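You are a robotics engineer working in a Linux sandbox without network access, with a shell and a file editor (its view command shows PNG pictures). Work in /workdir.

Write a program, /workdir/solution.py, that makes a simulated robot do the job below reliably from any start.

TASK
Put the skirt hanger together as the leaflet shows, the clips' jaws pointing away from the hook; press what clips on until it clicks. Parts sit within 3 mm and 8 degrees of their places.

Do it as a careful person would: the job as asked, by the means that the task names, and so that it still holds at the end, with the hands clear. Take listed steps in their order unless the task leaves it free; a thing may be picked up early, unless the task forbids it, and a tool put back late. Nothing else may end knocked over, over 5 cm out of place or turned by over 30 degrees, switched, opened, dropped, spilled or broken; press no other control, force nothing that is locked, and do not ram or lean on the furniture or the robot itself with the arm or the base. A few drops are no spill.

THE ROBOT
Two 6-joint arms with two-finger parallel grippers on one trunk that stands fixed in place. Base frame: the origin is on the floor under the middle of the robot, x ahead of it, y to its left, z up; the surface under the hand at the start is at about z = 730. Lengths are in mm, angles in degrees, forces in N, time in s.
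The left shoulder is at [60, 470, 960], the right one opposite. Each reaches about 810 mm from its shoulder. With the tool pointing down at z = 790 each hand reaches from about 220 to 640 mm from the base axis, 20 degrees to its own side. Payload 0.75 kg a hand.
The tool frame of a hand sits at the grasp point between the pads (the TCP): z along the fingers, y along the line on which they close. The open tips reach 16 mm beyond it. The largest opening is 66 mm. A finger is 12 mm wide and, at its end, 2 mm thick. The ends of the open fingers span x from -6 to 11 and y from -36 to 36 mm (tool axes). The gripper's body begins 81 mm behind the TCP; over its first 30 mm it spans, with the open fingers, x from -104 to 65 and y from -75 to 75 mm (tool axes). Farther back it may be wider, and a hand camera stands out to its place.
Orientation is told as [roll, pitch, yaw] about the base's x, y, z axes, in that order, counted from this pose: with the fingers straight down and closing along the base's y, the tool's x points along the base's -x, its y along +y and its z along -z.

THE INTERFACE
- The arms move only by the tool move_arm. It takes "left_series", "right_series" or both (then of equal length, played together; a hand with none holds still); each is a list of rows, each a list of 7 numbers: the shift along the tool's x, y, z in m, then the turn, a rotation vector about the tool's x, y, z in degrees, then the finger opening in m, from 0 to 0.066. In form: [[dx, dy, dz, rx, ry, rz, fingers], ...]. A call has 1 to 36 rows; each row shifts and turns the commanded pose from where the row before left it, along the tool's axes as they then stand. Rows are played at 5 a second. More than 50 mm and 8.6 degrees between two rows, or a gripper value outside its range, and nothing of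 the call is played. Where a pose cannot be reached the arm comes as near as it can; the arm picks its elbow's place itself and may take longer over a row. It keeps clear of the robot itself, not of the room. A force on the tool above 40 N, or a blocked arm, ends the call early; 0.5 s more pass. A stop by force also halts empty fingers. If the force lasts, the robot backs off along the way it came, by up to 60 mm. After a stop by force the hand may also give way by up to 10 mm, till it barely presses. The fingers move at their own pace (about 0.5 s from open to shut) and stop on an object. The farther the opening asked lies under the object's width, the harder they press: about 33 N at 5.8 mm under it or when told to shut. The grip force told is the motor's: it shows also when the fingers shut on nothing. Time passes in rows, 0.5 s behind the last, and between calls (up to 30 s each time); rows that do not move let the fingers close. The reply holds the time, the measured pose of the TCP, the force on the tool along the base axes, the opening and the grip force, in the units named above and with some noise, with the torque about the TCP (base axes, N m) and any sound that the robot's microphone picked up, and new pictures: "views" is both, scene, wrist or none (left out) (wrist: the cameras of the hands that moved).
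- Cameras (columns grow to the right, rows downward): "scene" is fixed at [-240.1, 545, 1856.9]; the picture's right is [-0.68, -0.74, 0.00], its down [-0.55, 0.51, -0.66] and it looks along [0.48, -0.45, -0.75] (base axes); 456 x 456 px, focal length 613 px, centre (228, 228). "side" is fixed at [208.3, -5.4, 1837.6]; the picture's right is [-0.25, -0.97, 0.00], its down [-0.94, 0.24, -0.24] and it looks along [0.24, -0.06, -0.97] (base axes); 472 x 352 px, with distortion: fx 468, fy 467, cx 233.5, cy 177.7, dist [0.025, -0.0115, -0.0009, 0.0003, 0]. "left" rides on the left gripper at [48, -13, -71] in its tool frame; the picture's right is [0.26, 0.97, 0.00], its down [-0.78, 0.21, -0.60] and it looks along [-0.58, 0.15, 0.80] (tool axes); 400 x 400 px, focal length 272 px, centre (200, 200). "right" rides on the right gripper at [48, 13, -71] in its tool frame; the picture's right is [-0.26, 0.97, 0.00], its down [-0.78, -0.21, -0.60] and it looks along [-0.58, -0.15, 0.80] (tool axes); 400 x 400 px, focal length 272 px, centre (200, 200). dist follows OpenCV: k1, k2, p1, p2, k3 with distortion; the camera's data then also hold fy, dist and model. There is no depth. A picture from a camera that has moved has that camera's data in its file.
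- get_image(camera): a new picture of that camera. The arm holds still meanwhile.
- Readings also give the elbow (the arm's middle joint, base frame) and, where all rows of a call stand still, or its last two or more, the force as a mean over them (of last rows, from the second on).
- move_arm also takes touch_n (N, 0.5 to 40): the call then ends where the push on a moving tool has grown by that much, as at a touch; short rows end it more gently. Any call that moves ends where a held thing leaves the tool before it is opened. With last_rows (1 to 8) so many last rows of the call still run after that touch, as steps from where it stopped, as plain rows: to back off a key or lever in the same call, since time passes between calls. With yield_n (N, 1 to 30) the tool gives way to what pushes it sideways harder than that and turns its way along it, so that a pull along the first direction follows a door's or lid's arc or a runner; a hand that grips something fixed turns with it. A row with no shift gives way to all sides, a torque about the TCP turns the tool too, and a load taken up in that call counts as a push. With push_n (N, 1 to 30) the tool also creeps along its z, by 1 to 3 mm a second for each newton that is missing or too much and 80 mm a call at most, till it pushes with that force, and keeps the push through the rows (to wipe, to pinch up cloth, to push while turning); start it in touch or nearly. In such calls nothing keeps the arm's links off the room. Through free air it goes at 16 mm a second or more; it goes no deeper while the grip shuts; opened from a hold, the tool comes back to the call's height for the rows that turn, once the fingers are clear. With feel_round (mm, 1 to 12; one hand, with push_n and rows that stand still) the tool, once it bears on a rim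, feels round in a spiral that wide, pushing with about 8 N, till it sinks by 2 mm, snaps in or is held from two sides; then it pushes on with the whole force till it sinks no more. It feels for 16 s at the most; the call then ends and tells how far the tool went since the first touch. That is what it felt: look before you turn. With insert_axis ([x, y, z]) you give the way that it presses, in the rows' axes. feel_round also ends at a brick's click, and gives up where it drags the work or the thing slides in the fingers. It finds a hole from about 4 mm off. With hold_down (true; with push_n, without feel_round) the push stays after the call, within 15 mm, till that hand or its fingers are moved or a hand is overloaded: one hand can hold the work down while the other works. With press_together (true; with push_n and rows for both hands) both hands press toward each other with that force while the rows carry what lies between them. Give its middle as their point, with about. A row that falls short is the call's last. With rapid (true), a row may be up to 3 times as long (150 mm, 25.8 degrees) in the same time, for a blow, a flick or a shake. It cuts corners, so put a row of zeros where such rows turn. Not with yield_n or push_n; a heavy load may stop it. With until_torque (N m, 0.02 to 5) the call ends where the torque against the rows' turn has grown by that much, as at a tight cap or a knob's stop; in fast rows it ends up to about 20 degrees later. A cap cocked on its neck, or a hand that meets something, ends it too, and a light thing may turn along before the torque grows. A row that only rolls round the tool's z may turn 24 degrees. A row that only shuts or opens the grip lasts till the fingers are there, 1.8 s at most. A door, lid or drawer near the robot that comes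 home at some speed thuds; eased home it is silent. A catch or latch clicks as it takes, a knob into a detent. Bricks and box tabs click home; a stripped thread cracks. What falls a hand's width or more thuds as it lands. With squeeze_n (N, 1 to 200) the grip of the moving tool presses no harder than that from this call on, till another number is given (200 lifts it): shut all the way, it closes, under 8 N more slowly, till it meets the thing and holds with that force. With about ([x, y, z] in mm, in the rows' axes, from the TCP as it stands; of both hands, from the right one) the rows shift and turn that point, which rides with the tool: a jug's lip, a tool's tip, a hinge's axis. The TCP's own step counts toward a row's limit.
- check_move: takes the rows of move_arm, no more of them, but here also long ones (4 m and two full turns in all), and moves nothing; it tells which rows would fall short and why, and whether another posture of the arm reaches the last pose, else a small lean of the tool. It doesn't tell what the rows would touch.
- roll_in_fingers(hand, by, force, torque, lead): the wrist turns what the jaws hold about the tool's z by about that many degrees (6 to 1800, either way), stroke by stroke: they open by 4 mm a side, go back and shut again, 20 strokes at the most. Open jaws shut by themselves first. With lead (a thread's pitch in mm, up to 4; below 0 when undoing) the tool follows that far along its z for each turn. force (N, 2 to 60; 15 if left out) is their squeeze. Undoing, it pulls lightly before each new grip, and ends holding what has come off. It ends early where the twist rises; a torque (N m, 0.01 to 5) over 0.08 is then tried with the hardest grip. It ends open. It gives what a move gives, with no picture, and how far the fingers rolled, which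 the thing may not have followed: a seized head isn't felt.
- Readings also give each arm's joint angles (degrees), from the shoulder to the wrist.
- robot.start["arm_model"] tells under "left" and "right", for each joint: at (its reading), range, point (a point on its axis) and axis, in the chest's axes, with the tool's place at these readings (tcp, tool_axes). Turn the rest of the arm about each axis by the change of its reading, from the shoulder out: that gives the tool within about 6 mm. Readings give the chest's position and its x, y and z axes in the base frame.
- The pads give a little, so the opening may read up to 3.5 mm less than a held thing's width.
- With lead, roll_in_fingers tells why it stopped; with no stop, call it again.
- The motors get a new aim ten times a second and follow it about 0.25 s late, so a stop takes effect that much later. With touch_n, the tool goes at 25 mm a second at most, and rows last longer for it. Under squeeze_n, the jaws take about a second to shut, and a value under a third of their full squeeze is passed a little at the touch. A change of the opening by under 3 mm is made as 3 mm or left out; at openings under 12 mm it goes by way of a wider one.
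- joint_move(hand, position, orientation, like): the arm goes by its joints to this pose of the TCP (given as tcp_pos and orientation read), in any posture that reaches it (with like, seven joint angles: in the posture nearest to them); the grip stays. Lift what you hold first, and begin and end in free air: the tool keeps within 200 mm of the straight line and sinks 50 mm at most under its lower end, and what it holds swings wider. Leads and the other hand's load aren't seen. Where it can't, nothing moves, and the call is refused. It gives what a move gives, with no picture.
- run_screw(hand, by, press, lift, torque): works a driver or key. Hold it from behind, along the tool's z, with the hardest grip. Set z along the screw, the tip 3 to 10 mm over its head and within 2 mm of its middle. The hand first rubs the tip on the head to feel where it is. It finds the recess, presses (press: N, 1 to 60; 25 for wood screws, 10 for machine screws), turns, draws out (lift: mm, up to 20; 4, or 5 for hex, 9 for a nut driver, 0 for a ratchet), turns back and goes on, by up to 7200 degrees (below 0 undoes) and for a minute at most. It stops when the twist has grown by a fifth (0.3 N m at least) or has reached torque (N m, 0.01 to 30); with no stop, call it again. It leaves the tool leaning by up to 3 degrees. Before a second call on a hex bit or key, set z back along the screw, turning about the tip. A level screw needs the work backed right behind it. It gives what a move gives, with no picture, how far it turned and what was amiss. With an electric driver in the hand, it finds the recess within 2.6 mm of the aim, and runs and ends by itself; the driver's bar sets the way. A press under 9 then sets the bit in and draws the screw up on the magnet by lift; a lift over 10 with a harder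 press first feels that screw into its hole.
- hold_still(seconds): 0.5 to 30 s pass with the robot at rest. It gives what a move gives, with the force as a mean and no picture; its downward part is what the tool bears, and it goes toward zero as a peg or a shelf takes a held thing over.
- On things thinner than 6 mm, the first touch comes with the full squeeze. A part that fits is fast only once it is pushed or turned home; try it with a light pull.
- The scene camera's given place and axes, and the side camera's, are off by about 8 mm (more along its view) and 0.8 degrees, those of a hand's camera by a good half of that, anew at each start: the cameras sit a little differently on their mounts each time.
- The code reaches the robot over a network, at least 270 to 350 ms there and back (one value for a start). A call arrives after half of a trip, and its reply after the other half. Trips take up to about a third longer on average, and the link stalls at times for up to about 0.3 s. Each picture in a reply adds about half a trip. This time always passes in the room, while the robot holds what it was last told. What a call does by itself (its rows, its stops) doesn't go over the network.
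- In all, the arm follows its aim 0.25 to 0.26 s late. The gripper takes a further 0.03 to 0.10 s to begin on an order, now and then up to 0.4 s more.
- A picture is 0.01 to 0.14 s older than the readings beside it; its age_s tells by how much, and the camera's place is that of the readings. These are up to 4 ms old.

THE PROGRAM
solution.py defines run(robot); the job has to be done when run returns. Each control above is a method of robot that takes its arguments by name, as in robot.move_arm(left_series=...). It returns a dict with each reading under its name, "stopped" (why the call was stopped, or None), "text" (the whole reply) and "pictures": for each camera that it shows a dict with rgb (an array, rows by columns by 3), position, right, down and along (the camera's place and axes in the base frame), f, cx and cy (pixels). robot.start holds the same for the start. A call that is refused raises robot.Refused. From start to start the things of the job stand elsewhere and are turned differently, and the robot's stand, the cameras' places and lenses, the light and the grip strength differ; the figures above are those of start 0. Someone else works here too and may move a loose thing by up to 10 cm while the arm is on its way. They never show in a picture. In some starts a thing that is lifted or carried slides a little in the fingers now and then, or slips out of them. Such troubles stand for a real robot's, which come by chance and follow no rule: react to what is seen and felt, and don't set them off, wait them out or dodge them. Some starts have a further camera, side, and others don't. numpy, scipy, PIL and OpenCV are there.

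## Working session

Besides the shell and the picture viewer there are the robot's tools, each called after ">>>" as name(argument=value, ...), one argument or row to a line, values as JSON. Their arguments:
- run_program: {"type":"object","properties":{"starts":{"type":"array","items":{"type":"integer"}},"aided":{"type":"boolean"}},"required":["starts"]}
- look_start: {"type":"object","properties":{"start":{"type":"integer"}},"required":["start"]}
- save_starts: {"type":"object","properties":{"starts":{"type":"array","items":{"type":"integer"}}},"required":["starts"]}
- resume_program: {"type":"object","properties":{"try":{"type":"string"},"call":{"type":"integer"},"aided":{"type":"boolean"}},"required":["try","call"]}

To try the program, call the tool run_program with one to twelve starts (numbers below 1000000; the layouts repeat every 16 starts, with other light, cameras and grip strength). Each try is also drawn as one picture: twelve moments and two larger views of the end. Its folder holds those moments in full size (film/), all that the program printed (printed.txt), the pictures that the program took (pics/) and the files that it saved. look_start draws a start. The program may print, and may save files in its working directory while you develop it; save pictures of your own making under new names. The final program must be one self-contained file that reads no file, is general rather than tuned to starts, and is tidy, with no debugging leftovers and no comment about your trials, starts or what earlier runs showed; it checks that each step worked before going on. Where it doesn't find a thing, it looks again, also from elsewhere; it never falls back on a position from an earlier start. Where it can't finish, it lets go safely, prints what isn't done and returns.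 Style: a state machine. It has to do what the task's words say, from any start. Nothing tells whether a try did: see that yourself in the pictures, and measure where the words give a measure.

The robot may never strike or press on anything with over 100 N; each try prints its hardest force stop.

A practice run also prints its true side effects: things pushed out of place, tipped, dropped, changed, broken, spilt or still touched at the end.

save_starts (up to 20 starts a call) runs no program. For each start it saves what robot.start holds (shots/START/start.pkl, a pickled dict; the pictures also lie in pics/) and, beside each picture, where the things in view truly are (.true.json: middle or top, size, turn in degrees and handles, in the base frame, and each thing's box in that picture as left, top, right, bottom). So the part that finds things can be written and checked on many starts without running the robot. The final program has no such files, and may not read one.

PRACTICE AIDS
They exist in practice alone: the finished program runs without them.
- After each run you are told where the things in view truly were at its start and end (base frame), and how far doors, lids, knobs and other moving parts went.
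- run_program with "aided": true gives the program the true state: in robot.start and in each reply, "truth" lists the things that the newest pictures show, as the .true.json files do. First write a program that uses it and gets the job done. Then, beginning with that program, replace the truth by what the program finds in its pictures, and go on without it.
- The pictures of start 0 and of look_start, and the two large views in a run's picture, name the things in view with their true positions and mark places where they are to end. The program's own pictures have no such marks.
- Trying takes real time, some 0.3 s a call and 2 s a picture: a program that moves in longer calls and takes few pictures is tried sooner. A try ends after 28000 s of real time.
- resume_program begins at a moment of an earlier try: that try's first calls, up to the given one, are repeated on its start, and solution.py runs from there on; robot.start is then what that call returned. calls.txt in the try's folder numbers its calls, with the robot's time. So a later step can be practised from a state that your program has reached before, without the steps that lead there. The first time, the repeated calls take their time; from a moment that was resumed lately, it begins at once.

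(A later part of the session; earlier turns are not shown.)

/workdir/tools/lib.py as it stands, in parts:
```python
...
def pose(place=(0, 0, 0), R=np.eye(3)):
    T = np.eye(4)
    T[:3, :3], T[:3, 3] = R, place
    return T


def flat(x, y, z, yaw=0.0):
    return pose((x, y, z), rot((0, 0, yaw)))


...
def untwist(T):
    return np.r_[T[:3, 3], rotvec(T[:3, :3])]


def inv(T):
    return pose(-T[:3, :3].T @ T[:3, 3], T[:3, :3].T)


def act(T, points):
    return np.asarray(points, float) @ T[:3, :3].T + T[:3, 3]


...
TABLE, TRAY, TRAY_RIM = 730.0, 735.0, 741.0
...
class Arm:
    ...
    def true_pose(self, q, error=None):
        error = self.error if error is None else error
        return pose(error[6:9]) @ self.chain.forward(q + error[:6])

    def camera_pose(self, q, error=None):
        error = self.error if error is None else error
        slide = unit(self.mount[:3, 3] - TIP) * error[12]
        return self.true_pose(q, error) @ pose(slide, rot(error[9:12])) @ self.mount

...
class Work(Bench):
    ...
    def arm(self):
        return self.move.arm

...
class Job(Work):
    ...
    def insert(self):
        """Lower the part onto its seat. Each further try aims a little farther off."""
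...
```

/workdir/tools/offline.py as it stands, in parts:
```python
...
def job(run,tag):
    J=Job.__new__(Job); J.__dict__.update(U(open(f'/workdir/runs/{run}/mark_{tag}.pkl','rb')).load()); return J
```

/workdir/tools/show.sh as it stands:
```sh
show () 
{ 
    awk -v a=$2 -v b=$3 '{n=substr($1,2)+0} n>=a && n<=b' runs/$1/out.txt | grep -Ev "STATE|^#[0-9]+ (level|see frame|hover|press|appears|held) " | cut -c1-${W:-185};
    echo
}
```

```bash
cd /workdir; cat src/f_bench.py
```

```text
# ---------------------------------------------------------------------------- the bench

Sighting = namedtuple("Sighting", "arm q frame weight lay")
Touch = namedtuple("Touch", "arm q height lay")


class Bench:
    """Both arms and the frame. Sightings of the frame tell where it lies and how far the arms' readings are off."""
    ERROR_SPREAD = np.array([1, 1.5, 1.5, 2.5, 2.5, 2, 6, 6, 4, 0.3, 0.3, 0.3, 2.5])

    def __init__(self, robot):
        self.robot = robot
        self.arms = self.left, self.right = Arm(robot, "left"), Arm(robot, "right")
        self.lays, self.sightings, self.touches = [], [], []
        self.random = np.random.default_rng(1)
        self.frame, self.hanger = None, frame_shape()

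    def search_frame(self, arm, attempt):
        """A rough pose of the frame from pictures taken high above the table, or None."""
        x, y = ((340, -130), (420, -60), (300, -220), (440, -200))[attempt % 4]
        place, views = np.array([x, y if arm is self.right else y + 170, 1020.0]), []
        for turn, lean in ((0, -20), (-15, 12), (40, -5)):
            goal = arm.over(place, -arm.side * (15 + turn), 0, lean)
            if goal is not None:
                arm.travel(goal, look=True)
                arm.find_mount()
                views.append(arm.view())
        score, guess = Plan(views).spot(SHAPES["frame"], WOOD, TABLE, 7.7)[0]
        log("search", score, guess[:2, 3], yaw_of(guess))
        return guess if score > 0.35 else None

    def sight_frame(self, arm, sigma, others=()):
        """Fit the frame in the arm's picture, and add that to the calibration."""
        view = arm.view()
        fit = view.fit(self.hanger, self.frame, sigma, pose(act(arm.tool, (0, 0, -40))), others)
        log("sight", arm.name, fit.seen, fit.share, untwist(inv(self.frame) @ fit.pose))
        if fit.share < 0.6 or fit.seen < 60:
            return False
        spread = np.linalg.inv(fit.information + 1e-4 * np.eye(6)) + np.diag([0.4] * 3 + [0.2] * 3) ** 2
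        self.sightings.append(Sighting(arm, arm.q, inv(view.camera) @ fit.pose,
                                       np.linalg.cholesky(np.linalg.inv(spread)).T, len(self.lays) - 1))
        self.adjust()
        self.frame = self.lay(-1)
        return True

    def adjust(self):
        """The arms' errors and the frame's places that agree best with all sightings and touches."""
        def sighting_miss(s, error, lay):
            pivot = pose(act(s.arm.true_pose(s.q), (0, 0, -40)))
            seen = s.arm.camera_pose(s.q, error) @ s.frame
            return s.weight @ untwist(inv(pivot) @ seen @ inv(flat(lay[0], lay[1], TABLE, lay[2])) @ pivot)

        def touch_miss(t, error, lay):
            return (act(t.arm.true_pose(t.q, error), TIP)[2:] - t.height) / 0.2

        n = len(self.ERROR_SPREAD)
        x = np.r_[self.left.error, self.right.error, np.ravel(self.lays)]
        prior = np.r_[np.tile(self.ERROR_SPREAD ** -2, 2), np.zeros(len(x) - 2 * n)]
        records = [(s, sighting_miss) for s in self.sightings] + [(t, touch_miss) for t in self.touches]
        for sweep in range(3):
            H, g = np.diag(prior + 1e-6), prior * x
            for record, miss in records:
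                used = np.r_[np.arange(n) + n * self.arms.index(record.arm), np.arange(3) + 2 * n + 3 * record.lay]
                r, *nudged = (miss(record, v[:n], v[n:]) for v in x[used] + 0.01 * np.eye(n + 4, n + 3, -1))
                J = (nudged - r).T / 0.01
                trust = 1 / max(1, np.linalg.norm(r) / 4) if sweep else 1
                H[np.ix_(used, used)] += trust * J.T @ J
                g[used] += trust * J.T @ r
            x = x - np.linalg.solve(H, g)
        self.left.error, self.right.error, self.lays = x[:n], x[n:2 * n], list(x[2 * n:].reshape(-1, 3))

    def lay(self, index):
        return flat(*self.lays[index][:2], TABLE, self.lays[index][2])

    def viewpoint(self, arm, heights):
        """A pose that shows much of the frame, in a posture unlike those that have seen it before."""
        known = [s.q for s in self.sightings if s.arm is arm] + [arm.q]
        best, merit = None, 0
        for _ in range(40):
            point = act(self.frame, (self.random.choice((-120, 120)), self.random.choice((70, 70, -50)), 8))
            T = arm.over(point, arm.bearing(point) + self.random.uniform(-150, 150), self.random.uniform(*heights),
                         self.random.uniform(-12, 22))
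            if T is None or T[0, 3] > 520:
                continue
            view = View(arm.picture(), T @ arm.mount, arm.white)
            view.mask_fingers(T, OPEN)
            shown = view.visible(SHAPES["frame"], self.frame, ())[3].sum()
            novelty = min(np.linalg.norm((arm.joints(T) - q) * (1, 1, 1, 1, 1, 0.3)) for q in known)
            if min(shown, 350) * novelty > merit:
                best, merit = T, min(shown, 350) * novelty
        return best

    def calibrate(self, arm, count):
        """Look at the frame from several sides. Tells whether it was where it was thought to be."""
        seen = 0
        for attempt in range(count + 3):
            known = sum(s.arm is arm for s in self.sightings)
            goal = self.viewpoint(arm, (170, 220) if known < 2 else (70, 150))
            if goal is not None:
                arm.travel(goal, look=True)
                fresh = not any(s.lay == len(self.lays) - 1 for s in self.sightings)
                scale = 1 if known < 2 or fresh else 0.4
                seen += self.sight_frame(arm, np.array([7, 7, 6, 2, 2, 2.5]) * scale)
            if seen == count:
                return True
        return False

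    def locate(self, arm, count):
        """Search for the frame and take so many sightings of it. Tells whether it was found."""
        self.other(arm).park()
        for attempt in range(6):
            guess = self.search_frame(arm, attempt)
            if guess is not None:
                self.frame = guess
                self.lays.append(np.array([guess[0, 3], guess[1, 3], yaw_of(guess)]))
                if self.calibrate(arm, count):
                    return True
        return False

    def tie(self, arm, lay):
        """If the arm finds the frame where it saw it before, the other arm's sightings since are of the same place."""
        self.other(arm).park()
        self.frame = self.lay(lay)
        arm.travel(self.viewpoint(arm, (100, 150)), look=True)
        if not self.see_frame(arm, (3, 3, 3, 0.7, 0.7, 1)) or apart(self.frame, self.lay(lay)) > 3:
            return False
        self.sightings = [s._replace(lay=len(self.lays) - 1) if s.lay == lay else s for s in self.sightings]
        self.adjust()
        self.frame = self.lay(-1)
        return True

    def sound(self, arm, point):
        """Touch the bare table with the shut fingers, and add that to the calibration."""
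        goal = pinch(point, arm.bearing(point))
        if arm.joints(raised(goal, 60)) is None or arm.joints(raised(goal, -6)) is None:
            return
        arm.opening = 0
        arm.travel(raised(goal, 12))
        arm.go(raised(goal, -6), step=2, free=False)
        miss = act(arm.tool, TIP)[2] - TABLE
        log("sound", arm.name, point, miss, arm.force)
        if abs(miss) < 4:
            self.touches.append(Touch(arm, arm.q, TABLE, 0))
        arm.go(raised(goal, 40), free=False)
        arm.opening = OPEN
        self.adjust()

    def map_from(self, arm, goals):
        self.other(arm).park()
        views = []
        for goal in goals:
            if goal is not None:
                arm.travel(goal, look=True)
                views.append(arm.view())
        return Plan(views)

    def survey(self, arm, middle):
        """A map of a third of the table."""
        spots = ((290, -70), (290, 70), (430, -80), (430, 50), (530, -20))
        return self.map_from(arm, [arm.over(np.array([x, middle + y, TABLE]), 0, 230) for x, y in spots])

    def look_around(self, arm, point):
        """A map of the table around a point."""
        yaws = arm.bearing(point) + np.array([-75, 0, 75])
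        return self.map_from(arm, [arm.over(point + rot(UP * yaw) @ (10, 0, 0), yaw, 190) for yaw in yaws])

    def frame_way(self, goal, lane):
        """Poses that take the frame to the goal; it is turned in the middle of the lane between the trays."""
        (x, y), yaw = self.frame[:2, 3], yaw_of(self.frame)
        end = np.array([*goal[:2, 3], yaw + wrap(yaw_of(goal) - yaw)])
        corners = [np.array([x, y, yaw]), end]
        if abs(end[2] - yaw) > 8:
            corners[1:1] = np.array([(x, lane, yaw), (end[0], lane, yaw), (end[0], lane, end[2])])
        way = corners[:1]
        for a, b in zip(corners, corners[1:]):
            count = int(np.abs((b - a) / (25, 25, 8)).max() + 0.8)
            way += [a + (b - a) * (k + 1) / count for k in range(count)]
        return [flat(x, y, TABLE, yaw) for x, y, yaw in way]

    def frame_hold(self, way):
        """The arm and the grasp that take the frame farthest along a way, the wood's width there, and how far."""
        spots = [(k * LEG_X, y, 90, 17.6) for k in (-1, 1) for y in (-54, 6, 56)]
        spots += [(x, RAIL_Y, 0, 25) for x in (-105, -55, 55, 105)]
        best, merit = None, 0
        free = [arm for arm in self.arms if not arm.laden]
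        for arm, (x, y, yaw, width), turn, lean in product(free, spots, (0, 180), (0, 20, -20)):
            grasp = pinch((x, y, 1.5 + 0.08 * abs(lean)), yaw + turn, lean)
            q = arm.joints(way[0] @ grasp)
            if q is None or act(way[0], (x, y, 0))[0] > 500 or arm.joints(raised(way[0] @ grasp, 60)) is None:
                continue
            reached, margin = 0, 20
            while reached < len(way) and q is not None and arm.chain.margin(q) > 4:
                reached, margin = reached + 1, min(margin, arm.chain.margin(q))
                q = arm.joints(way[reached % len(way)] @ grasp, q)
            if reached - 1 + 0.03 * margin - 0.02 * abs(lean) > merit:
                best, merit = (arm, grasp, width, reached), reached - 1 + 0.03 * margin - 0.02 * abs(lean)
        return best

    def see_frame(self, arm, sigma, pivot=None, others=(), shape=None):
        """Bring the frame's pose up to date from the arm's picture. Tells whether it was seen."""
        fit = arm.view().fit(shape or self.hanger, levelled(self.frame, TABLE), sigma, pivot, others)
        log("see frame", arm.name, fit.seen, fit.share, untwist(inv(self.frame) @ fit.pose))
        if fit.share > (0.45 if apart(fit.pose, self.frame) < 4 else 0.58) and fit.seen > 40:
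            self.frame = fit.pose
            return True
        return False

    def frame_is_gone(self, arm, others=()):
        """Bring the frame's pose up to date if the arm's picture should show it. Tells whether it is not there."""
        pivot = pose(act(arm.tool, (30, 0, 40)))
        return (arm.view().visible(self.hanger, self.frame, others)[3].sum() > 55
                and not any(self.see_frame(arm, (s, s, 0.3, 0.15, 0.15, s / 2.5), pivot, others) for s in (4, 9)))

    def drag_frame(self, way):
        """Take the frame along a way as far as one grasp allows. Tells whether it was seen afterwards."""
        hold = self.frame_hold(way)
        if hold is None:
            return False
        arm, grasp, width, reached = hold
        log("drag", arm.name, P(grasp), reached, len(way))
        self.other(arm).park()
        arm.opening = OPEN
        arm.travel(raised(self.frame @ grasp, 50), look=True)
        if not self.see_frame(arm, (3, 3, 2, 0.5, 0.5, 1), pose(act(self.frame @ grasp, TIP))):
            return False
        arm.opening = width + 20
        arm.descend(self.frame @ grasp, 14)
        arm.grip(0)
        held = inv(arm.tool) @ self.frame
        log("gripped", arm.width, P(held))
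        if abs(arm.width - width) < 4:
            rise = self.frame[2, 3] - TABLE
            arm.go(*(raised(T, rise) @ inv(held) for T in way[1:reached]), step=15)
        log("dragged", arm.width, arm.force)
        self.frame = levelled(arm.tool @ held, TABLE)
        arm.grip(width + 20)
        arm.lift(25)
        arm.opening = OPEN
        arm.go(raised(arm.tool, 45), look=True)
        seen = self.see_frame(arm, (4, 4, 2, 0.5, 0.5, 3), pose(act(self.frame @ grasp, TIP)))
        self.frame = levelled(self.frame, TABLE)
        return seen

    def other(self, arm):
        return self.right if arm is self.left else self.left
```

```bash
cd /workdir; . tools/show.sh; grep -E "sound|error|STOP|trays|gripped|dragged" runs/035_start139/out.txt | head -30 | cut -c1-220; echo; grep -E "sound|error" runs/035_start138/out.txt | head -30 | cut -c1-220; echo; show 035_start139 55 135
```

```text
#39 trays [-514. -266.] [144. 394.] 616.0
#54 gripped 25.1 (-98.0 85.1 21.7 y112.8 t179.3)
#56 dragged 25.1 [ 6.6  5.  -2.1]
#63      t=213.2 move_arm STOP stopped in row 9 (left hand): the force on the tool passed its limit at 40 N (the readings are from after the stop); the commanded pose is now the measured one {}
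#64 SETBACK touch_table:1556 sound:1042 go:808 play:789
#78 sound left [330.15  14.64 730.  ] 10.32 [-13.8  25.   27. ]
#79 error [ -1.23   0.14   0.27   2.21   0.16  -1.59   0.65   2.84  13.64  -0.08   0.18   0.13 -23.94]
#83 sound right [ 328.31 -179.18  730.  ] 1.85 [ -8.8 -11.2  22.8]
#86 sound right [ 399.59 -125.84  730.  ] 0.33 [-12.5 -13.3  14.6]
#87 error [-0.55  0.31 -1.05  2.32 -0.3  -0.72 -1.44  0.16 -0.42 -0.13  0.15 -0.02  0.64]

#63 sound left [333.27  -4.34 730.  ] 0.91 [ 0.5  1.7 14.3]
#64 error [ 0.36  0.51 -1.18 -2.21  2.07 -2.64  0.89 -4.67 -1.05  0.11  0.3   0.06 -0.17]
#68 sound right [ 333.77 -194.41  730.  ] 0.71 [-3.6 -6.7 20.6]
#71 sound right [ 403.34 -138.87  730.  ] 0.56 [ -8.8 -10.   11.2]
#72 error [ 0.28 -0.48  0.81 -0.7  -2.39  1.49 -3.13 -1.14 -0.26 -0.02  0.26  0.03 -0.11]

#56 dragged 25.1 [ 6.6  5.  -2.1]
#63      t=213.2 move_arm STOP stopped in row 9 (left hand): the force on the tool passed its limit at 40 N (the readings are from after the stop); the commanded pose is now the measure
#64 SETBACK touch_table:1556 sound:1042 go:808 play:789
#71 search 0.87 [368. -84.] -91.96
#72 sight right 293.97 0.84 [-0.23  3.48  3.84  0.2   0.19  0.85]
#74 sight right 284.93 0.83 [ 0.39 -0.02 -1.84  0.82  0.03 -0.07]
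#78 sound left [330.15  14.64 730.  ] 10.32 [-13.8  25.   27. ]
#79 error [ -1.23   0.14   0.27   2.21   0.16  -1.59   0.65   2.84  13.64  -0.08   0.18   0.13 -23.94]
#83 sound right [ 328.31 -179.18  730.  ] 1.85 [ -8.8 -11.2  22.8]
#86 sound right [ 399.59 -125.84  730.  ] 0.33 [-12.5 -13.3  14.6]
#87 error [-0.55  0.31 -1.05  2.32 -0.3  -0.72 -1.44  0.16 -0.42 -0.13  0.15 -0.02  0.64]
#87 MARK ready t= 286.8 cpu 16
#88 move left 18.01 (450.0 182.0 743.0 y0.0 t0.0) (-0.7 0.0 14.6 y0.0 t164.0) False
#89 inspect 0.85 283.69 (451.5 184.3 743.4 y0.1 t0.9) 
#98 SETBACK pick:1657 descend:832
#103 found [(0.81, '(454.0 182.0 738.0 y0.0 t0.0)'), (0.28, '(614.0 152.0 738.0 y153.1 t0.0)'), (0.2, '(600.0 142.0 738.0 y160.5 t0.0)')]
#103 move left 20.72 (454.0 182.0 738.0 y180.0 t0.0) (0.7 -0.0 14.6 y180.0 t164.0) False
#104 inspect 0.83 282.53 (457.8 181.9 743.3 y-179.5 t0.5) 
#114 SETBACK pick:1657 descend:832
#121 found [(0.77, '(456.0 180.0 738.0 y0.0 t0.0)'), (0.23, '(246.0 158.0 738.0 y103.7 t0.0)'), (0.23, '(276.0 164.0 738.0 y7.4 t0.0)')]
#121 move left 21.78 (456.0 180.0 738.0 y180.0 t0.0) (2.9 -0.0 14.4 y180.0 t156.0) False
#122 inspect 0.85 239.41 (460.1 179.9 744.4 y-179.3 t0.4) 
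#122 RESCUE ('left', 8, '(469.3 180.2 759.7 y0.8 t160.0)', np.float64(11.8), '(-0.0 -54.0 7.8 y0.0 t0.1)', '(-8.9 -54.0 23.5 y-179.9 t160.0)')
#128 at [ 0.45 -0.02 -1.5   0.18 -0.21 -0.22] [-9.6  7.   4.9] 26.8
#129 grip 10.8 [-8.5  6.2  6.1]
#135 laid [ 1.59 -0.62  0.79 -0.2  -0.39  0.05]
```

```bash
cd /workdir; . tools/show.sh; show 035_start139 0 56; cat tools/dev.py; cat tools/offline.py; cat tools/see.py
```

```text
#6 search 0.85 [440. -20.] -174.43
#7 sight right 440.88 0.9 [-3.95 -7.46 -2.81  1.97  1.38  1.02]
#8 sight right 358.71 0.89 [ 0.98 -6.7   4.35 -0.15  0.01  0.09]
#10 sight right 384.27 0.9 [ 0.62  0.39 -1.37  0.29 -0.03  0.1 ]
#11 sight right 346.2 0.81 [-0.94  1.79  0.3   0.12  0.45 -0.17]
#12 sight right 448.54 0.84 [ 0.91  0.55 -1.27  0.04 -0.04  0.05]
#13 sight right 331.67 0.88 [-2.6   1.13  2.15  0.11  0.09 -0.36]
#17 search 0.74 [442.  -2.] -174.43
#18 sight left 505.03 0.93 [-2.68 -2.18 12.14 -0.63  1.38 -0.06]
#20 sight left 375.49 0.91 [16.89 13.06 -3.02  0.3   1.11  0.4 ]
#21 sight left 368.29 0.43 [ 3.33 -1.51  1.34  0.3  -0.03 -1.11]
#22 sight left 480.33 0.84 [  3.38 -12.49  -4.61  -0.76   0.    -0.04]
#23 sight left 400.84 0.91 [-1.94  3.6   2.96  0.02  0.08 -0.14]
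#24 sight left 329.82 0.94 [ 3.44 -0.4  -3.43 -0.12  0.22  0.19]
#25 sight left 285.44 0.92 [ 1.33 -4.46  0.66 -1.11  0.2   0.2 ]
#39 trays [-514. -266.] [144. 394.] 616.0
#39 bar [(0.83, '(450.0 270.0 743.0 y0.0 t0.0)'), (0.83, '(450.0 226.0 743.0 y0.0 t0.0)'), (0.8, '(450.0 182.0 743.0 y0.0 t0.0)')]
#39 strip [(0.86, '(448.0 358.0 743.0 y91.3 t0.0)'), (0.83, '(448.0 312.0 743.0 y91.3 t0.0)')]
#39 clip [(0.87, '(338.0 -466.0 735.0 y-87.3 t0.0)'), (0.86, '(418.0 -466.0 735.0 y-87.3 t0.0)'), (0.84, '(338.0 -390.0 735.0 y-96.4 t0.0)'), (0.83, '(338.0 -318.0 735.0 y-87.3 t0.0)'),
#39 hook [(0.83, '(538.0 -336.0 743.0 y-88.2 t0.0)')]
#39 plate [(0.83, '(476.0 -450.0 735.0 y88.9 t0.0)')]
#39 marker [(0.9, '(528.0 -452.0 735.0 y90.0 t0.0)')]
#39 cap [(0.88, '(580.0 -420.0 735.0 y0.0 t0.0)'), (0.62, '(554.0 -500.0 735.0 y0.0 t0.0)')]
#39 drag right (101.2 86.0 17.2 y0.0 t180.0) 20 20
#54 gripped 25.1 (-98.0 85.1 21.7 y112.8 t179.3)
#56 dragged 25.1 [ 6.6  5.  -2.1]



# ---- DEV
import builtins, pickle, traceback, base64, time as _time
LOGF=open('out.txt','w'); DATA=[]; VIEWS=[]; FITS=[]; SPY=[]; JOB=[]
def log(*a):
    builtins.print('#%d'%(SPY[0].n if SPY else 0),*[np.round(x,2) if isinstance(x,(np.ndarray,float,np.floating)) else [round(float(y),2) for y in x] if isinstance(x,list) and x and isinstance(x[0],float) else x for x in a],file=LOGF); LOGF.flush()
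np.set_printoptions(suppress=True,linewidth=220,precision=2)
class Spy:
    def __init__(s,robot): s.r=robot; s.start=robot.start; s.Refused=robot.Refused; s.n=0; s.calls=[('start',{},robot.start)]; SPY[:]=[s]
    def __getattr__(s,k):
        def f(**kw):
            try: r=getattr(s.r,k)(**kw)
            except s.Refused as e:
                log('     REFUSED',k,e); raise
            s.n+=1; s.calls.append((k,kw,{a:b for a,b in r.items() if a!='pictures'}))
            extra={a:b for a,b in r.items() if not any(a.startswith(p) for p in('left_','right_','chest','time','text','pictures','truth','stopped')) and 'joints allow' not in a and 'stops so far' not in a}
            if r.get('stopped') or extra: log('     t=%s'%r.get('time'),k,'STOP' if r.get('stopped') else '',r.get('stopped') or '',extra)
            return r
        return f
    def dump(s):
        pickle.dump((s.calls,DATA,VIEWS,FITS),open('log.pkl','wb'))
def truth(robot,name=None):
    for k,kw,r in reversed(robot.calls):
        if r.get('truth'):
            t=r['truth']; t=t['things'] if isinstance(t,dict) else t
            return [x for x in t if name is None or x['name'].endswith(name)]
    return []
def TRUE(name,T):
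    t=truth(SPY[0],name)
    if not t: return ''
    t=min(t,key=lambda x:np.hypot(*(np.array(x['centre'][:2])-T[:2,3])))
    return 'true(%d %d %d y%d t%d)'%(*t['centre'][:2],t['foot_top_z'][0],t['yaw'],t['tilt'])
def REL(name,frame,part):
    fr=truth(SPY[0],'frame'); ps=truth(SPY[0],name)
    if not(fr and ps): return ''
    Tf=flat(*fr[0]['centre'][:2],730,fr[0]['yaw']); est=inv(frame)@part
    tr=min((inv(Tf)@flat(*p['centre'][:2],p['foot_top_z'][0],p['yaw']) for p in ps),key=lambda T:apart(T,est))
    return 'bias(%.1f %.1f %.1f y%.1f)'%(*(est-tr)[:3,3],wrap(yaw_of(est)-yaw_of(tr),180))
def P(T): return '(%.1f %.1f %.1f y%.1f t%.1f)'%(*T[:3,3],yaw_of(T),tilt_of(T))
_view=Arm.view
def _spy_view(self):
    v=_view(self); v.id=len(VIEWS)
    VIEWS.append(dict(n=SPY[0].n,arm=self.name,camera=v.camera,white=v.white,tool=self.tool,width=self.width,q=self.q,error=self.error,picture=self.reply['pictures'][self.name]))
    return v
Arm.view=_spy_view
_fit=View.fit
def _spy_fit(self,shape,guess,sigma,pivot=None,others=()):
    f=_fit(self,shape,guess,sigma,pivot,others)
    if hasattr(self,'id'):
        nm=lambda s:([k for k in SHAPES if SHAPES[k] is s]+['hanger%d'%JOB[0].done])[0]
        FITS.append(dict(view=self.id,shape=nm(shape),guess=guess,sigma=np.array(sigma),pivot=pivot,others=[(nm(s),T) for s,T in others],pose=f.pose,share=f.share,seen=f.seen))
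    return f
View.fit=_spy_fit
def WHERE():
    import sys
    return ' '.join('%s:%d'%(f.name,f.lineno) for f in traceback.extract_tb(sys.exc_info()[2])[1:])
def HOVER(J):
    if not truth(SPY[0]): return ''
    J.arm.look(); return REL(J.name,J.frame,J.arm.tool@J.held)
class _Pickler(pickle.Pickler):
    def persistent_id(s,o):
        if o is SPY[0]: return 'robot'
        if isinstance(o,Plan): return 'plan'
        for c in (Move,Sighting,Touch,Arm,Chain,Shape):
            if o is c: return c.__name__
class _Unpickler(pickle.Unpickler):
    def persistent_load(s,k): return SPY[0] if k=='robot' else None if k=='plan' else globals()[k]
def mark(J,tag):
    keep=[a.reply for a in J.arms]
    for a in J.arms: a.reply={}
    st={k:v for k,v in J.__dict__.items() if k not in('hanger','checkpoint','set_up','resume')}
    with open('mark_%s.pkl'%tag,'wb') as f: _Pickler(f).dump(st)
    for a,r in zip(J.arms,keep): a.reply=r
    log('MARK',tag,'t=',SPY[0].calls[-1][2].get('time'),'cpu %.0f'%_time.process_time())
STATE=None
def run(robot):
    robot=Spy(robot)
    try:
        if STATE:
            import io
            J=Job.__new__(Job); J.__dict__.update(robot=robot); J.__dict__.update(_Unpickler(io.BytesIO(base64.b64decode(STATE))).load()); JOB[:]=[J]
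            J.hanger=hanger_shape(J.done)
            for a in J.arms: a.read({**robot.start,'pictures':{}})
            J.set_up=J.choose; J.checkpoint=J.resume=J.search
        else:
            J=Job(robot); JOB[:]=[J]
        J.run()
    except Exception: log(traceback.format_exc())
    log('END',JOB[0].done,'t=',robot.calls[-1][2].get('time'),'cpu %.0f'%_time.process_time())
    robot.dump()
import sys,pickle,types
sys.path.insert(0,'/workdir/tools')
import lib
from see import *
class Fake:
    class Refused(Exception): pass
class U(pickle.Unpickler):
    def persistent_load(s,k): return Fake() if k=='robot' else None if k=='plan' else getattr(lib,k)
lib.log=lambda *a:None
def job(run,tag):
    J=Job.__new__(Job); J.__dict__.update(U(open(f'/workdir/runs/{run}/mark_{tag}.pkl','rb')).load()); return J
"""python3 tools/see.py RUN [first_call last_call [scale [cols]]]: montage of the views with the fits drawn in."""
import sys,pickle
sys.path.insert(0,'/workdir/tools')
from lib import *
np.set_printoptions(suppress=True,linewidth=220,precision=2)
for _n in range(len(STEPS)+1):
    SHAPES['hanger%d'%_n]=hanger_shape(_n)
def load(run): return pickle.load(open(f'/workdir/runs/{run}/log.pkl','rb'))
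def mkview(d):
    v=View(d['picture'],d['camera'],d['white']); v.mask_fingers(d['tool'],d['width']); return v
def draw(im,v,shape,T,others,s,col):
    i,uv,n,w,c=v.visible(shape,T,others)
    for p in (uv+0.5)*s-0.5: cv2.circle(im,(int(round(p[0]*16)),int(round(p[1]*16))),8 if s<1.5 else 12,col,-1,cv2.LINE_AA,4)
def tile(d,fits,s,crop=None):
    v=mkview(d); im=cv2.resize(d['picture']['rgb'],None,fx=s,fy=s,interpolation=cv2.INTER_CUBIC).copy()
    for f in fits: draw(im,v,SHAPES[f['shape']],f['pose'],[(SHAPES[a],b) for a,b in f['others']],s,(0,255,0) if f['share']>.6 else (255,0,0))
    if crop: im=im[int(crop[1]*s):int(crop[3]*s),int(crop[0]*s):int(crop[2]*s)].copy()
    cv2.putText(im,'#%d %s '%(d['n'],d['arm'][0])+' '.join('%s%.2f'%(f['shape'][0],f['share']) for f in fits[:5]),(2,12),0,0.42,(255,255,0),1,cv2.LINE_AA)
    return im
def sheet(ims,cols,out='/workdir/v/m.png'):
    h=max(i.shape[0] for i in ims); w=max(i.shape[1] for i in ims); rows=(len(ims)+cols-1)//cols
    M=np.zeros((rows*h,min(cols,len(ims))*w,3),np.uint8)
    for k,i in enumerate(ims): M[k//cols*h:k//cols*h+i.shape[0],k%cols*w:k%cols*w+i.shape[1]]=i
    cv2.imwrite(out,M[...,::-1])
if __name__=='__main__':
    a=sys.argv; calls,DATA,V,F=load(a[1]); lo,hi=(int(a[2]),int(a[3])) if len(a)>3 else (0,10**6)
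    s=float(a[4]) if len(a)>4 else 0.8; cols=int(a[5]) if len(a)>5 else 4
    crop=[int(x) for x in a[6].split(',')] if len(a)>6 else None
    seen={}
    for k,d in enumerate(V):
        if lo<=d['n']<=hi: seen.setdefault((d['n'],d['arm']),[d,[]])[1].extend(f for f in F if f['view']==k)
    print(len(seen),'views'); sheet([tile(d,f,s,crop) for d,f in list(seen.values())[:24]],cols)
```

```bash
cd /workdir; cat src/d_vision.py
```

```text
# ---------------------------------------------------------------------------- vision

Fit = namedtuple("Fit", "pose seen share information")


def tones(rgb, white):
    """Red against green, green against blue and brightness, all as logarithms against the table's."""
    t = np.log(rgb + 6) - white
    return t[..., 0] - t[..., 1], t[..., 1] - t[..., 2], t.mean(-1)


def table_white(rgb):
    """The table's colour: the bright, nearly grey part of a picture of it."""
    t = np.log(cv2.GaussianBlur(rgb[:230].astype(np.float32), (0, 0), 1) + 6)
    a, b, light = t[..., 0] - t[..., 1], t[..., 1] - t[..., 2], t.mean(-1)
    grey = (np.abs(a - 0.06) < 0.12) & (np.abs(b - 0.11) < 0.16) & (light > np.percentile(light, 30))
    return np.median(t[grey] if grey.sum() > 2000 else t.reshape(-1, 3), axis=0)


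def likeness(tone, stuff):
    """How much colours look like a stuff, from 0 to 1."""
    a, b, light = tone
    grey = ramp(np.abs(a), 0.2, 0.1) * ramp(b, 0.24, 0.12)
    if stuff == WOOD:
        return ramp(b + 0.5 * a, 0.14, 0.28) * ramp(a, 0.0, 0.08) * ramp(b, 0.8, 0.65)
    if stuff == BROWN:
        return ramp(a - 0.6 * b, 0.02, 0.1) * ramp(a, 0.05, 0.13) * ramp(b, -0.08, -0.01)
    if stuff == PINK:
        return ramp(a - b, 0.15, 0.4) * ramp(b, 0.08, 0.0)
    if stuff == YELLOW:
        return ramp(b, 0.45, 0.7)
    if stuff == GREEN:
        return ramp(a, -0.1, -0.2)
    if stuff == DARK:
        return grey * ramp(light, -0.15, -0.45)
    return grey


def contrast(inner, outer, stuff):
    """How much a change from the inner to the outer colour looks like the outline of a stuff."""
    darker = outer[2] - inner[2]
    change = np.sqrt(darker ** 2 + 4 * (inner[0] - outer[0]) ** 2 + 4 * (inner[1] - outer[1]) ** 2)
    if stuff == STEEL:
        return ramp(change, 0.04, 0.3) * (0.3 + 0.7 * likeness(inner, STEEL))
    if stuff == HOLE:
        return np.maximum(ramp(-darker, 0.1, 0.5), 0.6 * ramp(change, 0.05, 0.4))
    if stuff in (RIB, FINGER):
        return ramp(darker, 0.15, 0.6)
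    if stuff == PIN:
        return np.maximum(ramp(outer[0] + outer[1] - inner[0] - inner[1], 0.05, 0.2), ramp(darker, 0.3, 0.8))
    if stuff == LABEL:
        return np.clip(likeness(outer, PINK) - likeness(inner, PINK), 0, 1)
    gate = np.clip(likeness(inner, stuff) - likeness(outer, stuff), 0, 1)
    if stuff in (DARK, BROWN):
        gate = np.maximum(gate, 0.7 * ramp(darker, 0.15, 0.6) * ramp(inner[2], -0.2, -0.6))
    return gate


class View:
    """A hand camera's picture, with the camera's pose as the calibrated arm gives it."""

    def __init__(self, picture, camera, white):
        self.rgb = cv2.GaussianBlur(picture["rgb"].astype(np.float32), (0, 0), 0.6)
        self.f, self.centre = picture["f"], np.array([picture["cx"], picture["cy"]]) - 0.5
        self.camera, self.white = camera, white
        self.size = np.array(self.rgb.shape[1::-1])
        self.blind = np.zeros(self.rgb.shape[:2], np.uint8)

    def pixels(self, points):
        """Where points, given in the camera's frame, lie in the picture."""
        return points[..., :2] / np.maximum(points[..., 2:], 1) * self.f + self.centre

    def covered(self, bodies, margin):
        """The pixels that convex bodies, given by their corners, cover or come near."""
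        mask = np.zeros(self.rgb.shape[:2], np.uint8)
        for corners in bodies:
            uv = self.pixels(act(inv(self.camera), corners))
            cv2.fillConvexPoly(mask, cv2.convexHull(np.clip(uv, -2e4, 2e4).astype(np.int32)), 1)
        return cv2.dilate(mask, cv2.getStructuringElement(cv2.MORPH_ELLIPSE, (2 * margin + 1,) * 2))

    def mask_fingers(self, tool, opening):
        self.blind = self.covered([act(tool, (np.array(piece) + (0, opening / 2, 0)) * (1, k, 1))
                                   for k, piece in product((-1, 1), FINGER_PIECES)], 4)

    def looks_like(self, stuff):
        """How much each pixel looks like a stuff. Brown parts may cover the wood; steel is grey, but gleams."""
        tone = tones(self.rgb, self.white)
        if stuff == WOOD:
            return np.maximum(likeness(tone, WOOD), likeness(tone, BROWN))
        gleam = cv2.morphologyEx(tone[2].astype(np.float32), cv2.MORPH_TOPHAT, np.ones((19, 19), np.uint8))
        return likeness(tone, stuff) * (ramp(gleam, 0.05, 0.2) if stuff == STEEL else 1)

    def sample(self, image, uv, border=cv2.BORDER_REPLICATE):
        uv = uv.astype(np.float32)
        return cv2.remap(image, uv[..., 0], uv[..., 1], cv2.INTER_LINEAR, borderMode=border)

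    def shows(self, points):
        """Which points, given in the camera's frame, lie in the picture and clear of the fingers."""
        uv = self.pixels(points)
        inside = (points[..., 2] > 20) & (uv > 2).all(-1) & (uv < self.size - 3).all(-1)
        u, v = np.moveaxis(np.clip(uv, 0, self.size - 1).round().astype(int), -1, 0)
        return inside & (self.blind[v, u] == 0)

    def visible(self, shape, T, others):
        """The shape's edge points that should show, with their normals in the picture and their weights."""
        M = inv(self.camera) @ T
        eye = inv(M)[:3, 3]
        points, out, outline, crease = shape.contour(eye)
        i = np.flatnonzero((outline | crease) & self.shows(act(M, points)))
        pixel = act(M, points[i])[:, 2:] / self.f
        beside = out[i] * pixel * 2.5
        lost = shape.hides(eye, points[i] + unit(eye - points[i]) * (1 + shape.radius[i, None]))
        lost |= outline[i] & shape.hides(eye, points[i] + beside, np.where(shape.crisp[i], -1, shape.stuff[i]))
        for other, where in others:
            A = inv(where) @ T
            for side in (beside, -beside):
                lost |= other.hides(act(A, eye), act(A, points[i] + side))
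        i = i[~lost]
        uv = self.pixels(act(M, points[i]))
        run = (self.pixels(act(M, points[i] + 0.1 * shape.along[i])) - uv) * 10
        normal = unit(run)[:, ::-1] * (1, -1)
        normal *= np.sign((normal * (self.pixels(act(M, points[i] + 0.1 * out[i])) - uv)).sum(1))[:, None]
        weight = np.minimum(np.linalg.norm(run, axis=1) * shape.length[i] / 3, 1.5)
        return i, uv, normal, weight, crease[i]

    def profiles(self, uv, normal, stuff, crease, span):
        """Along each normal: offsets, how much each looks like the edge, and the edge's exact offset."""
        offsets = np.arange(-span - 3, span + 3.01, 0.5)
        grid = uv[:, None] + normal[:, None] * offsets[None, :, None]
        run = normal[:, None, ::-1] * (1, -1)
        rgb = sum(self.sample(self.rgb, grid + k * run) for k in (-1, 0, 1)) / 3
        tone = np.array(tones(rgb, self.white))
        inner, outer = np.roll(tone, 4, 2), np.roll(tone, -4, 2)
        gate = np.zeros(rgb.shape[:2])
        for s in np.unique(stuff):
            gate[stuff == s] = contrast(inner[:, stuff == s], outer[:, stuff == s], s)
        fold = crease & np.isin(stuff, (BROWN, DARK, YELLOW))
        fall = inner[2, fold] - outer[2, fold]
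        gate[fold] = np.maximum(ramp(fall, 0.05, 0.4), 0.4 * ramp(-fall, 0.05, 0.4))
        slope = np.linalg.norm(np.roll(rgb, -1, 1) - np.roll(rgb, 1, 1), axis=-1)
        before, after = np.roll(slope, 1, 1), np.roll(slope, -1, 1)
        free = (self.sample(self.blind, grid) == 0) & (grid > 0).all(-1) & (grid < self.size - 1).all(-1)
        score = gate * slope / (slope + 6) * ((slope >= before) & (slope > after) & free & (np.abs(offsets) <= span))
        exact = offsets + 0.25 * (before - after) / np.minimum(before - 2 * slope + after, -1e-6)
        return offsets, score, exact

    def motion(self, points, normal, pivot):
        """Pixels that edge points (camera frame) move along their normals per mm and degree about the pivot."""
        P = inv(self.camera) @ pivot
        g = np.c_[normal, -(normal * points[:, :2]).sum(1) / points[:, 2]] * self.f / points[:, 2:]
        return np.c_[g @ P[:3, :3], np.radians(np.cross(points - P[:3, 3], g)) @ P[:3, :3]]

    def search(self, J, weight, offsets, score, sigma, x):
        """The twist that lays the most edge points on edges, by ever finer random search."""
        random = np.random.default_rng(0)
        rows = np.arange(len(J))[::max(1, len(J) // 250)]
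        J, weight, score = J[rows], weight[rows], score[rows].astype(np.float32)
        reach = np.sqrt(((J * sigma) ** 2).sum(1)).mean()
        tries = random.normal(size=(2500, 6)) * sigma * 1.3
        tries[0] = 0
        for spread in (0.35, 0.2, 0.1, 0.05, 0.025):
            width = max(0.8, reach * spread)
            blurred = cv2.GaussianBlur(score, (0, 0), sigmaX=2 * width, sigmaY=0.01) * 5 * width
            index = np.clip(((tries @ J.T - offsets[0]) * 2).round().astype(int), 0, len(offsets) - 1)
            merit = np.minimum(blurred, 1)[np.arange(len(J)), index] @ weight / weight.sum()
            merit -= 0.008 * (((tries + x) / sigma) ** 2).sum(1)
            best = tries[np.argsort(-merit)[:25]]
            mixed = best[random.integers(25, size=(3, 1000))]
            tries = np.vstack([best, mixed[0] + 0.5 * (mixed[1] - mixed[2])
                               + random.normal(size=(1000, 6)) * sigma * spread * random.random((1000, 1))])
        return best[0]

    def fit(self, shape, guess, sigma, pivot=None, others=()):
        """The shape's pose. The guess is off by about sigma (3 shifts, 3 turns) in the axes of the pivot."""
        sigma = np.asarray(sigma, float)
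        pivot = pose(guess[:3, 3]) if pivot is None else pivot
        T, information = guess, np.zeros((6, 6))
        for span in (None, 5, 3, 2):
            i, uv, normal, weight, crease = self.visible(shape, T, others)
            if weight.sum() < 6:
                return Fit(T, weight.sum(), 0.0, information)

            def state():
                M = inv(self.camera) @ T
                points = act(M, shape.contour(inv(M)[:3, 3])[0][i])
                return (((self.pixels(points) - uv) * normal).sum(1), self.motion(points, normal, pivot),
                        untwist(inv(pivot) @ T @ inv(guess) @ pivot))

            if span is None:
                _, J, x = state()
                reach = np.clip(round(3 * np.percentile(np.sqrt(((J * sigma) ** 2).sum(1)), 80)), 4, 60)
                offsets, score, _ = self.profiles(uv, normal, shape.stuff[i], crease, reach)
                T = pivot @ twist(self.search(J, weight, offsets, score, sigma, x)) @ inv(pivot) @ T
                continue
            offsets, score, exact = self.profiles(uv, normal, shape.stuff[i], crease, span)
            pick = (np.arange(len(i)), (score * np.exp(-0.5 * (offsets / (0.6 * span)) ** 2)).argmax(1))
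            found, trust = exact[pick], ramp(score[pick], 0.05, 0.4)
            for scale in (span / 2.5, span / 4, span / 5):
                moved, J, x = state()
                miss = moved - found
                w = weight * trust / (1 + (miss / scale) ** 2) ** 2 / 0.6 ** 2
                information = J.T @ (J * w[:, None])
                step = np.linalg.solve(information + np.diag(sigma ** -2), -J.T @ (w * miss) - x / sigma ** 2)
                T = pivot @ twist(step) @ inv(pivot) @ T
        share = weight @ (trust * ramp(np.abs(state()[0] - found), 1.5, 0.7)) / weight.sum()
        return Fit(T, weight.sum(), share, information)


class Plan:
    """A map of the table from above, made of views."""
    CELL = 2.0
    X, Y = np.meshgrid(np.arange(150, 760, CELL), np.arange(-760, 560, CELL))

    def __init__(self, views):
        self.views = views

    def layer(self, stuff, z, known=()):
        """For each cell at height z: 1 if it looks like the stuff, -1 if not or if it is known, 0 if it is not seen."""
        total, weights = np.zeros(self.X.shape), np.full(self.X.shape, 1e-4)
        for view in self.views:
            points = act(inv(view.camera), np.dstack([self.X, self.Y, np.full(self.X.shape, z)]))
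            steep = (view.camera[2, 3] - z) / np.linalg.norm(points, axis=-1)
            weight = view.shows(points) * steep ** 8 * (steep > 0.5)
            like = (view.looks_like(stuff) * (1 - view.covered(known, 1))).astype(np.float32)
            total += weight * (2 * view.sample(like, view.pixels(points)) - 1)
            weights += weight
        return (total / weights).astype(np.float32)

    def spot(self, shape, stuff, z, top, period=360, count=1, area=True, known=()):
        """The best flat poses of a shape lying at height z, each with a score of at most 1."""
        layer = self.layer(stuff, z + top, known)
        blocks = [corners[:, :2] for _, _, made_of, corners in shape.blocks if made_of == stuff]
        half = int(max(np.linalg.norm(b, axis=1).max() for b in blocks) / self.CELL) + 9
        padded = np.pad(layer, half)
        best, turn = np.full(layer.shape, -9.0), np.zeros(layer.shape)
        for yaw in np.arange(0, period, min(10, 200 / half)):
            body = np.zeros((2 * half + 1,) * 2, np.uint8)
            for b in blocks:
                corners = b @ rot((0, 0, yaw))[:2, :2].T / self.CELL + half
                cv2.fillConvexPoly(body, cv2.convexHull((corners * 16).round().astype(np.int32)), 1, shift=4)
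            gap = cv2.distanceTransform(1 - body, cv2.DIST_L2, 3)
            around = (gap > 2) & (gap < 6.5)
            stencil = (body / body.sum() - around / around.sum()) / 2
            score = cv2.matchTemplate(padded, stencil.astype(np.float32), cv2.TM_CCORR)
            turn[score > best], best = yaw, np.maximum(best, score)
        found, best, extent = [], np.where(area, best, -9), np.abs(np.vstack(blocks)).max(0)
        for _ in range(count):
            cell = np.unravel_index(best.argmax(), best.shape)
            T = flat(self.X[cell], self.Y[cell], z, turn[cell])
            found.append((best[cell], T))
            local = np.abs(act(inv(T), np.dstack([self.X, self.Y, 0 * self.X]))[..., :2])
            best[(local < np.maximum(extent + 9, 1.6 * extent)).all(-1)] = -9
        return found
```

```bash
cd /workdir; cat > /tmp/c139.py <<'EOF'
import sys; sys.path.insert(0,'/workdir/tools')
from offline import *
import glob,os
def resid(J):
    for s in J.sightings:
        lay=J.lays[s.lay]
        pivot = pose(act(s.arm.true_pose(s.q), (0, 0, -40)))
        seen = s.arm.camera_pose(s.q) @ s.frame
        m=untwist(inv(pivot) @ seen @ inv(flat(lay[0], lay[1], TABLE, lay[2])) @ pivot)
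        print(s.arm.name,s.lay,np.round(s.q),m,np.round(np.linalg.norm(s.weight@m),1))
J=job('035_start139','ready')
resid(J)
print(J.lays)
for a in J.arms: print(a.name,a.error,a.mount_fits)
for r in sorted(glob.glob('/workdir/runs/03[2-5]_*')):
    if os.path.exists(r+'/mark_ready.pkl'):
        try: J=job(os.path.basename(r),'ready')
        except Exception as e: print(r,e); continue
        print(os.path.basename(r),[ (round(a.error[12],1),round(a.error[8],1),len(a.mount_fits),round(np.linalg.norm(a.error/J.ERROR_SPREAD),1)) for a in J.arms])
EOF
python3 /tmp/c139.py | sed 's/np.float64//g'; python3 tools/see.py 035_start139 14 27 0.9 4
```

```text
right 1 [ 63.   8. 110. -14.  50.  49.] [-0.92  0.72 -1.26 -0.09 -0.1  -0.13] 3.4
right 1 [  46.   45.   50.  -15.   72. -105.] [-1.18 -0.07  1.17 -0.21 -0.18 -0.12] 2.2
right 1 [ 49.  59.  43.  -7.  51. 126.] [ 0.05  0.69 -0.16 -0.37 -0.22  0.01] 2.1
right 1 [ 59.  36.  88. -10.  59. -76.] [ 0.12 -0.2  -0.71 -0.26 -0.44 -0.17] 3.0
right 1 [60. 46. 62.  5. 68. 44.] [-0.88 -0.04 -1.38 -0.17 -0.05  0.06] 3.8
right 1 [ 46.  24. 109.  24.  38. -70.] [ 1.41 -0.13  0.79 -0.17 -0.02 -0.13] 3.3
left 1 [  48.   38.   67.   -6.   42. -126.] [ 4.23 -0.87  2.33  0.37 -0.15  0.08] 11.0
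left 1 [ 72.  48.  38. -12.  87. 106.] [-0.8  -0.11 -1.96  0.08 -0.08 -0.08] 2.9
left 1 [ 68.  33.  83. -13.  59.  65.] [-1.04  0.14 -1.37  0.28  0.05  0.12] 4.0
left 1 [ 49.  56.  46.  -5.  49. 134.] [ 2.61 -0.33  1.24 -0.07 -0.09 -0.06] 5.4
left 1 [ 55.  24. 105.  14.  32. -35.] [-1.19 -0.19 -1.91 -0.34 -0.16  0.21] 3.5
left 1 [ 59.  54.  43.  10.  75. -61.] [-1.18 -0.04  0.05  0.62 -0.02  0.13] 3.3
right 2 [  24.   36.   78.   15.   77. -124.] [ 0.45 -0.32  3.01  0.12 -0.19  0.17] 5.2
right 2 [ 30.  25. 100.   8.  51. 117.] [-1.89  0.62 -0.95  0.01 -0.72  0.05] 3.0
[array([ 436.66,    0.06, -173.64]), array([ 439.27,   -2.65, -174.14]), array([371.03, -83.4 , -91.21])]
left [ -1.24   0.13   0.27   2.21   0.16  -1.59  -0.1    3.51  13.62  -0.08   0.18   0.13 -23.94] []
right [-0.55  0.31 -1.05  2.32 -0.3  -0.72 -1.44  0.16 -0.42 -0.13  0.15 -0.02  0.64] [array([-3.76, -0.08,  0.  , -0.17,  0.01,  0.15]), array([-3.74, -0.07, -0.03, -0.17, -0.  ,  0.15]), array([-4.02,  0.05, -0.14, -0.14,  0.13,  0.12]), array([-3.79, -0.12, -0.01, -0.21,  0.03,  0.15]), array([-3.73, -0.04, -0.04, -0.16, -0.01,  0.13]), array([-4.03,  0.08, -0.14, -0.12,  0.14,  0.12])]
032_start2 [((0.5), (-3.1), 3, (2.6)), ((-0.4), (0.2), 3, (2.0))]
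032_start3 [((0.1), (-0.6), 3, (3.0)), ((-1.2), (-2.3), 6, (1.4))]
032_start5 [((-0.4), (4.1), 3, (2.6)), ((0.2), (-2.1), 3, (1.6))]
032_start6 [((0.7), (-2.5), 3, (2.5)), ((-0.4), (-1.3), 3, (2.3))]
032_start7 [((0.5), (-3.3), 3, (1.5)), ((-1.3), (-0.1), 3, (2.4))]
032_start8 [((-0.9), (-0.9), 3, (2.6)), ((-0.0), (-1.8), 3, (2.6))]
033_start112 [((0.8), (4.4), 3, (2.1)), ((-0.9), (-0.0), 3, (2.4))]
033_start113 [((0.3), (-0.4), 3, (1.5)), ((0.2), (-3.5), 3, (1.4))]
033_start116 [((-0.1), (-1.1), 3, (0.9)), ((-0.6), (1.4), 6, (1.5))]
033_start121 [((-0.2), (3.9), 3, (3.0)), ((-0.6), (-1.2), 6, (2.1))]
033_start122 [((0.1), (-0.8), 3, (2.4)), ((0.1), (-0.9), 3, (2.0))]
033_start123 [((-0.3), (1.4), 3, (1.6)), ((0.2), (-1.5), 6, (1.7))]
033_start124 [((0.0), (-4.1), 3, (2.3)), ((-0.4), (-1.1), 3, (1.3))]
033_start125 [((-0.6), (0.3), 3, (2.3)), ((1.0), (-0.6), 3, (3.7))]
033_start126 [((0.8), (2.0), 3, (2.5)), ((-0.7), (-0.8), 3, (1.6))]
033_start127 [((0.6), (-0.3), 3, (1.7)), ((-1.0), (-0.6), 3, (1.5))]
035_start128 [((1.0), (2.9), 3, (1.9)), ((-1.1), (-1.8), 6, (2.3))]
035_start130 [((-0.8), (-4.3), 3, (2.8)), ((-0.5), (-0.3), 6, (1.9))]
035_start131 [((0.3), (-1.0), 3, (3.0)), ((-0.5), (-2.7), 3, (1.4))]
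035_start133 [((-0.9), (2.9), 3, (2.4)), ((0.4), (-1.7), 3, (1.7))]
035_start134 [((0.4), (-2.5), 3, (2.1)), ((-0.8), (0.4), 3, (2.5))]
035_start135 [((-0.1), (-0.8), 3, (1.3)), ((-0.9), (1.5), 3, (3.2))]
035_start136 [((1.2), (6.1), 3, (3.3)), ((0.1), (0.0), 3, (2.7))]
035_start138 [((-0.2), (-1.0), 3, (2.4)), ((-0.1), (-0.3), 3, (1.8))]
035_start139 [((-23.9), (13.6), 0, (10.4)), ((0.6), (-0.4), 6, (1.6))]
035_start141 [((-0.6), (1.3), 3, (2.4)), ((1.7), (-1.9), 3, (4.1))]
10 views
```

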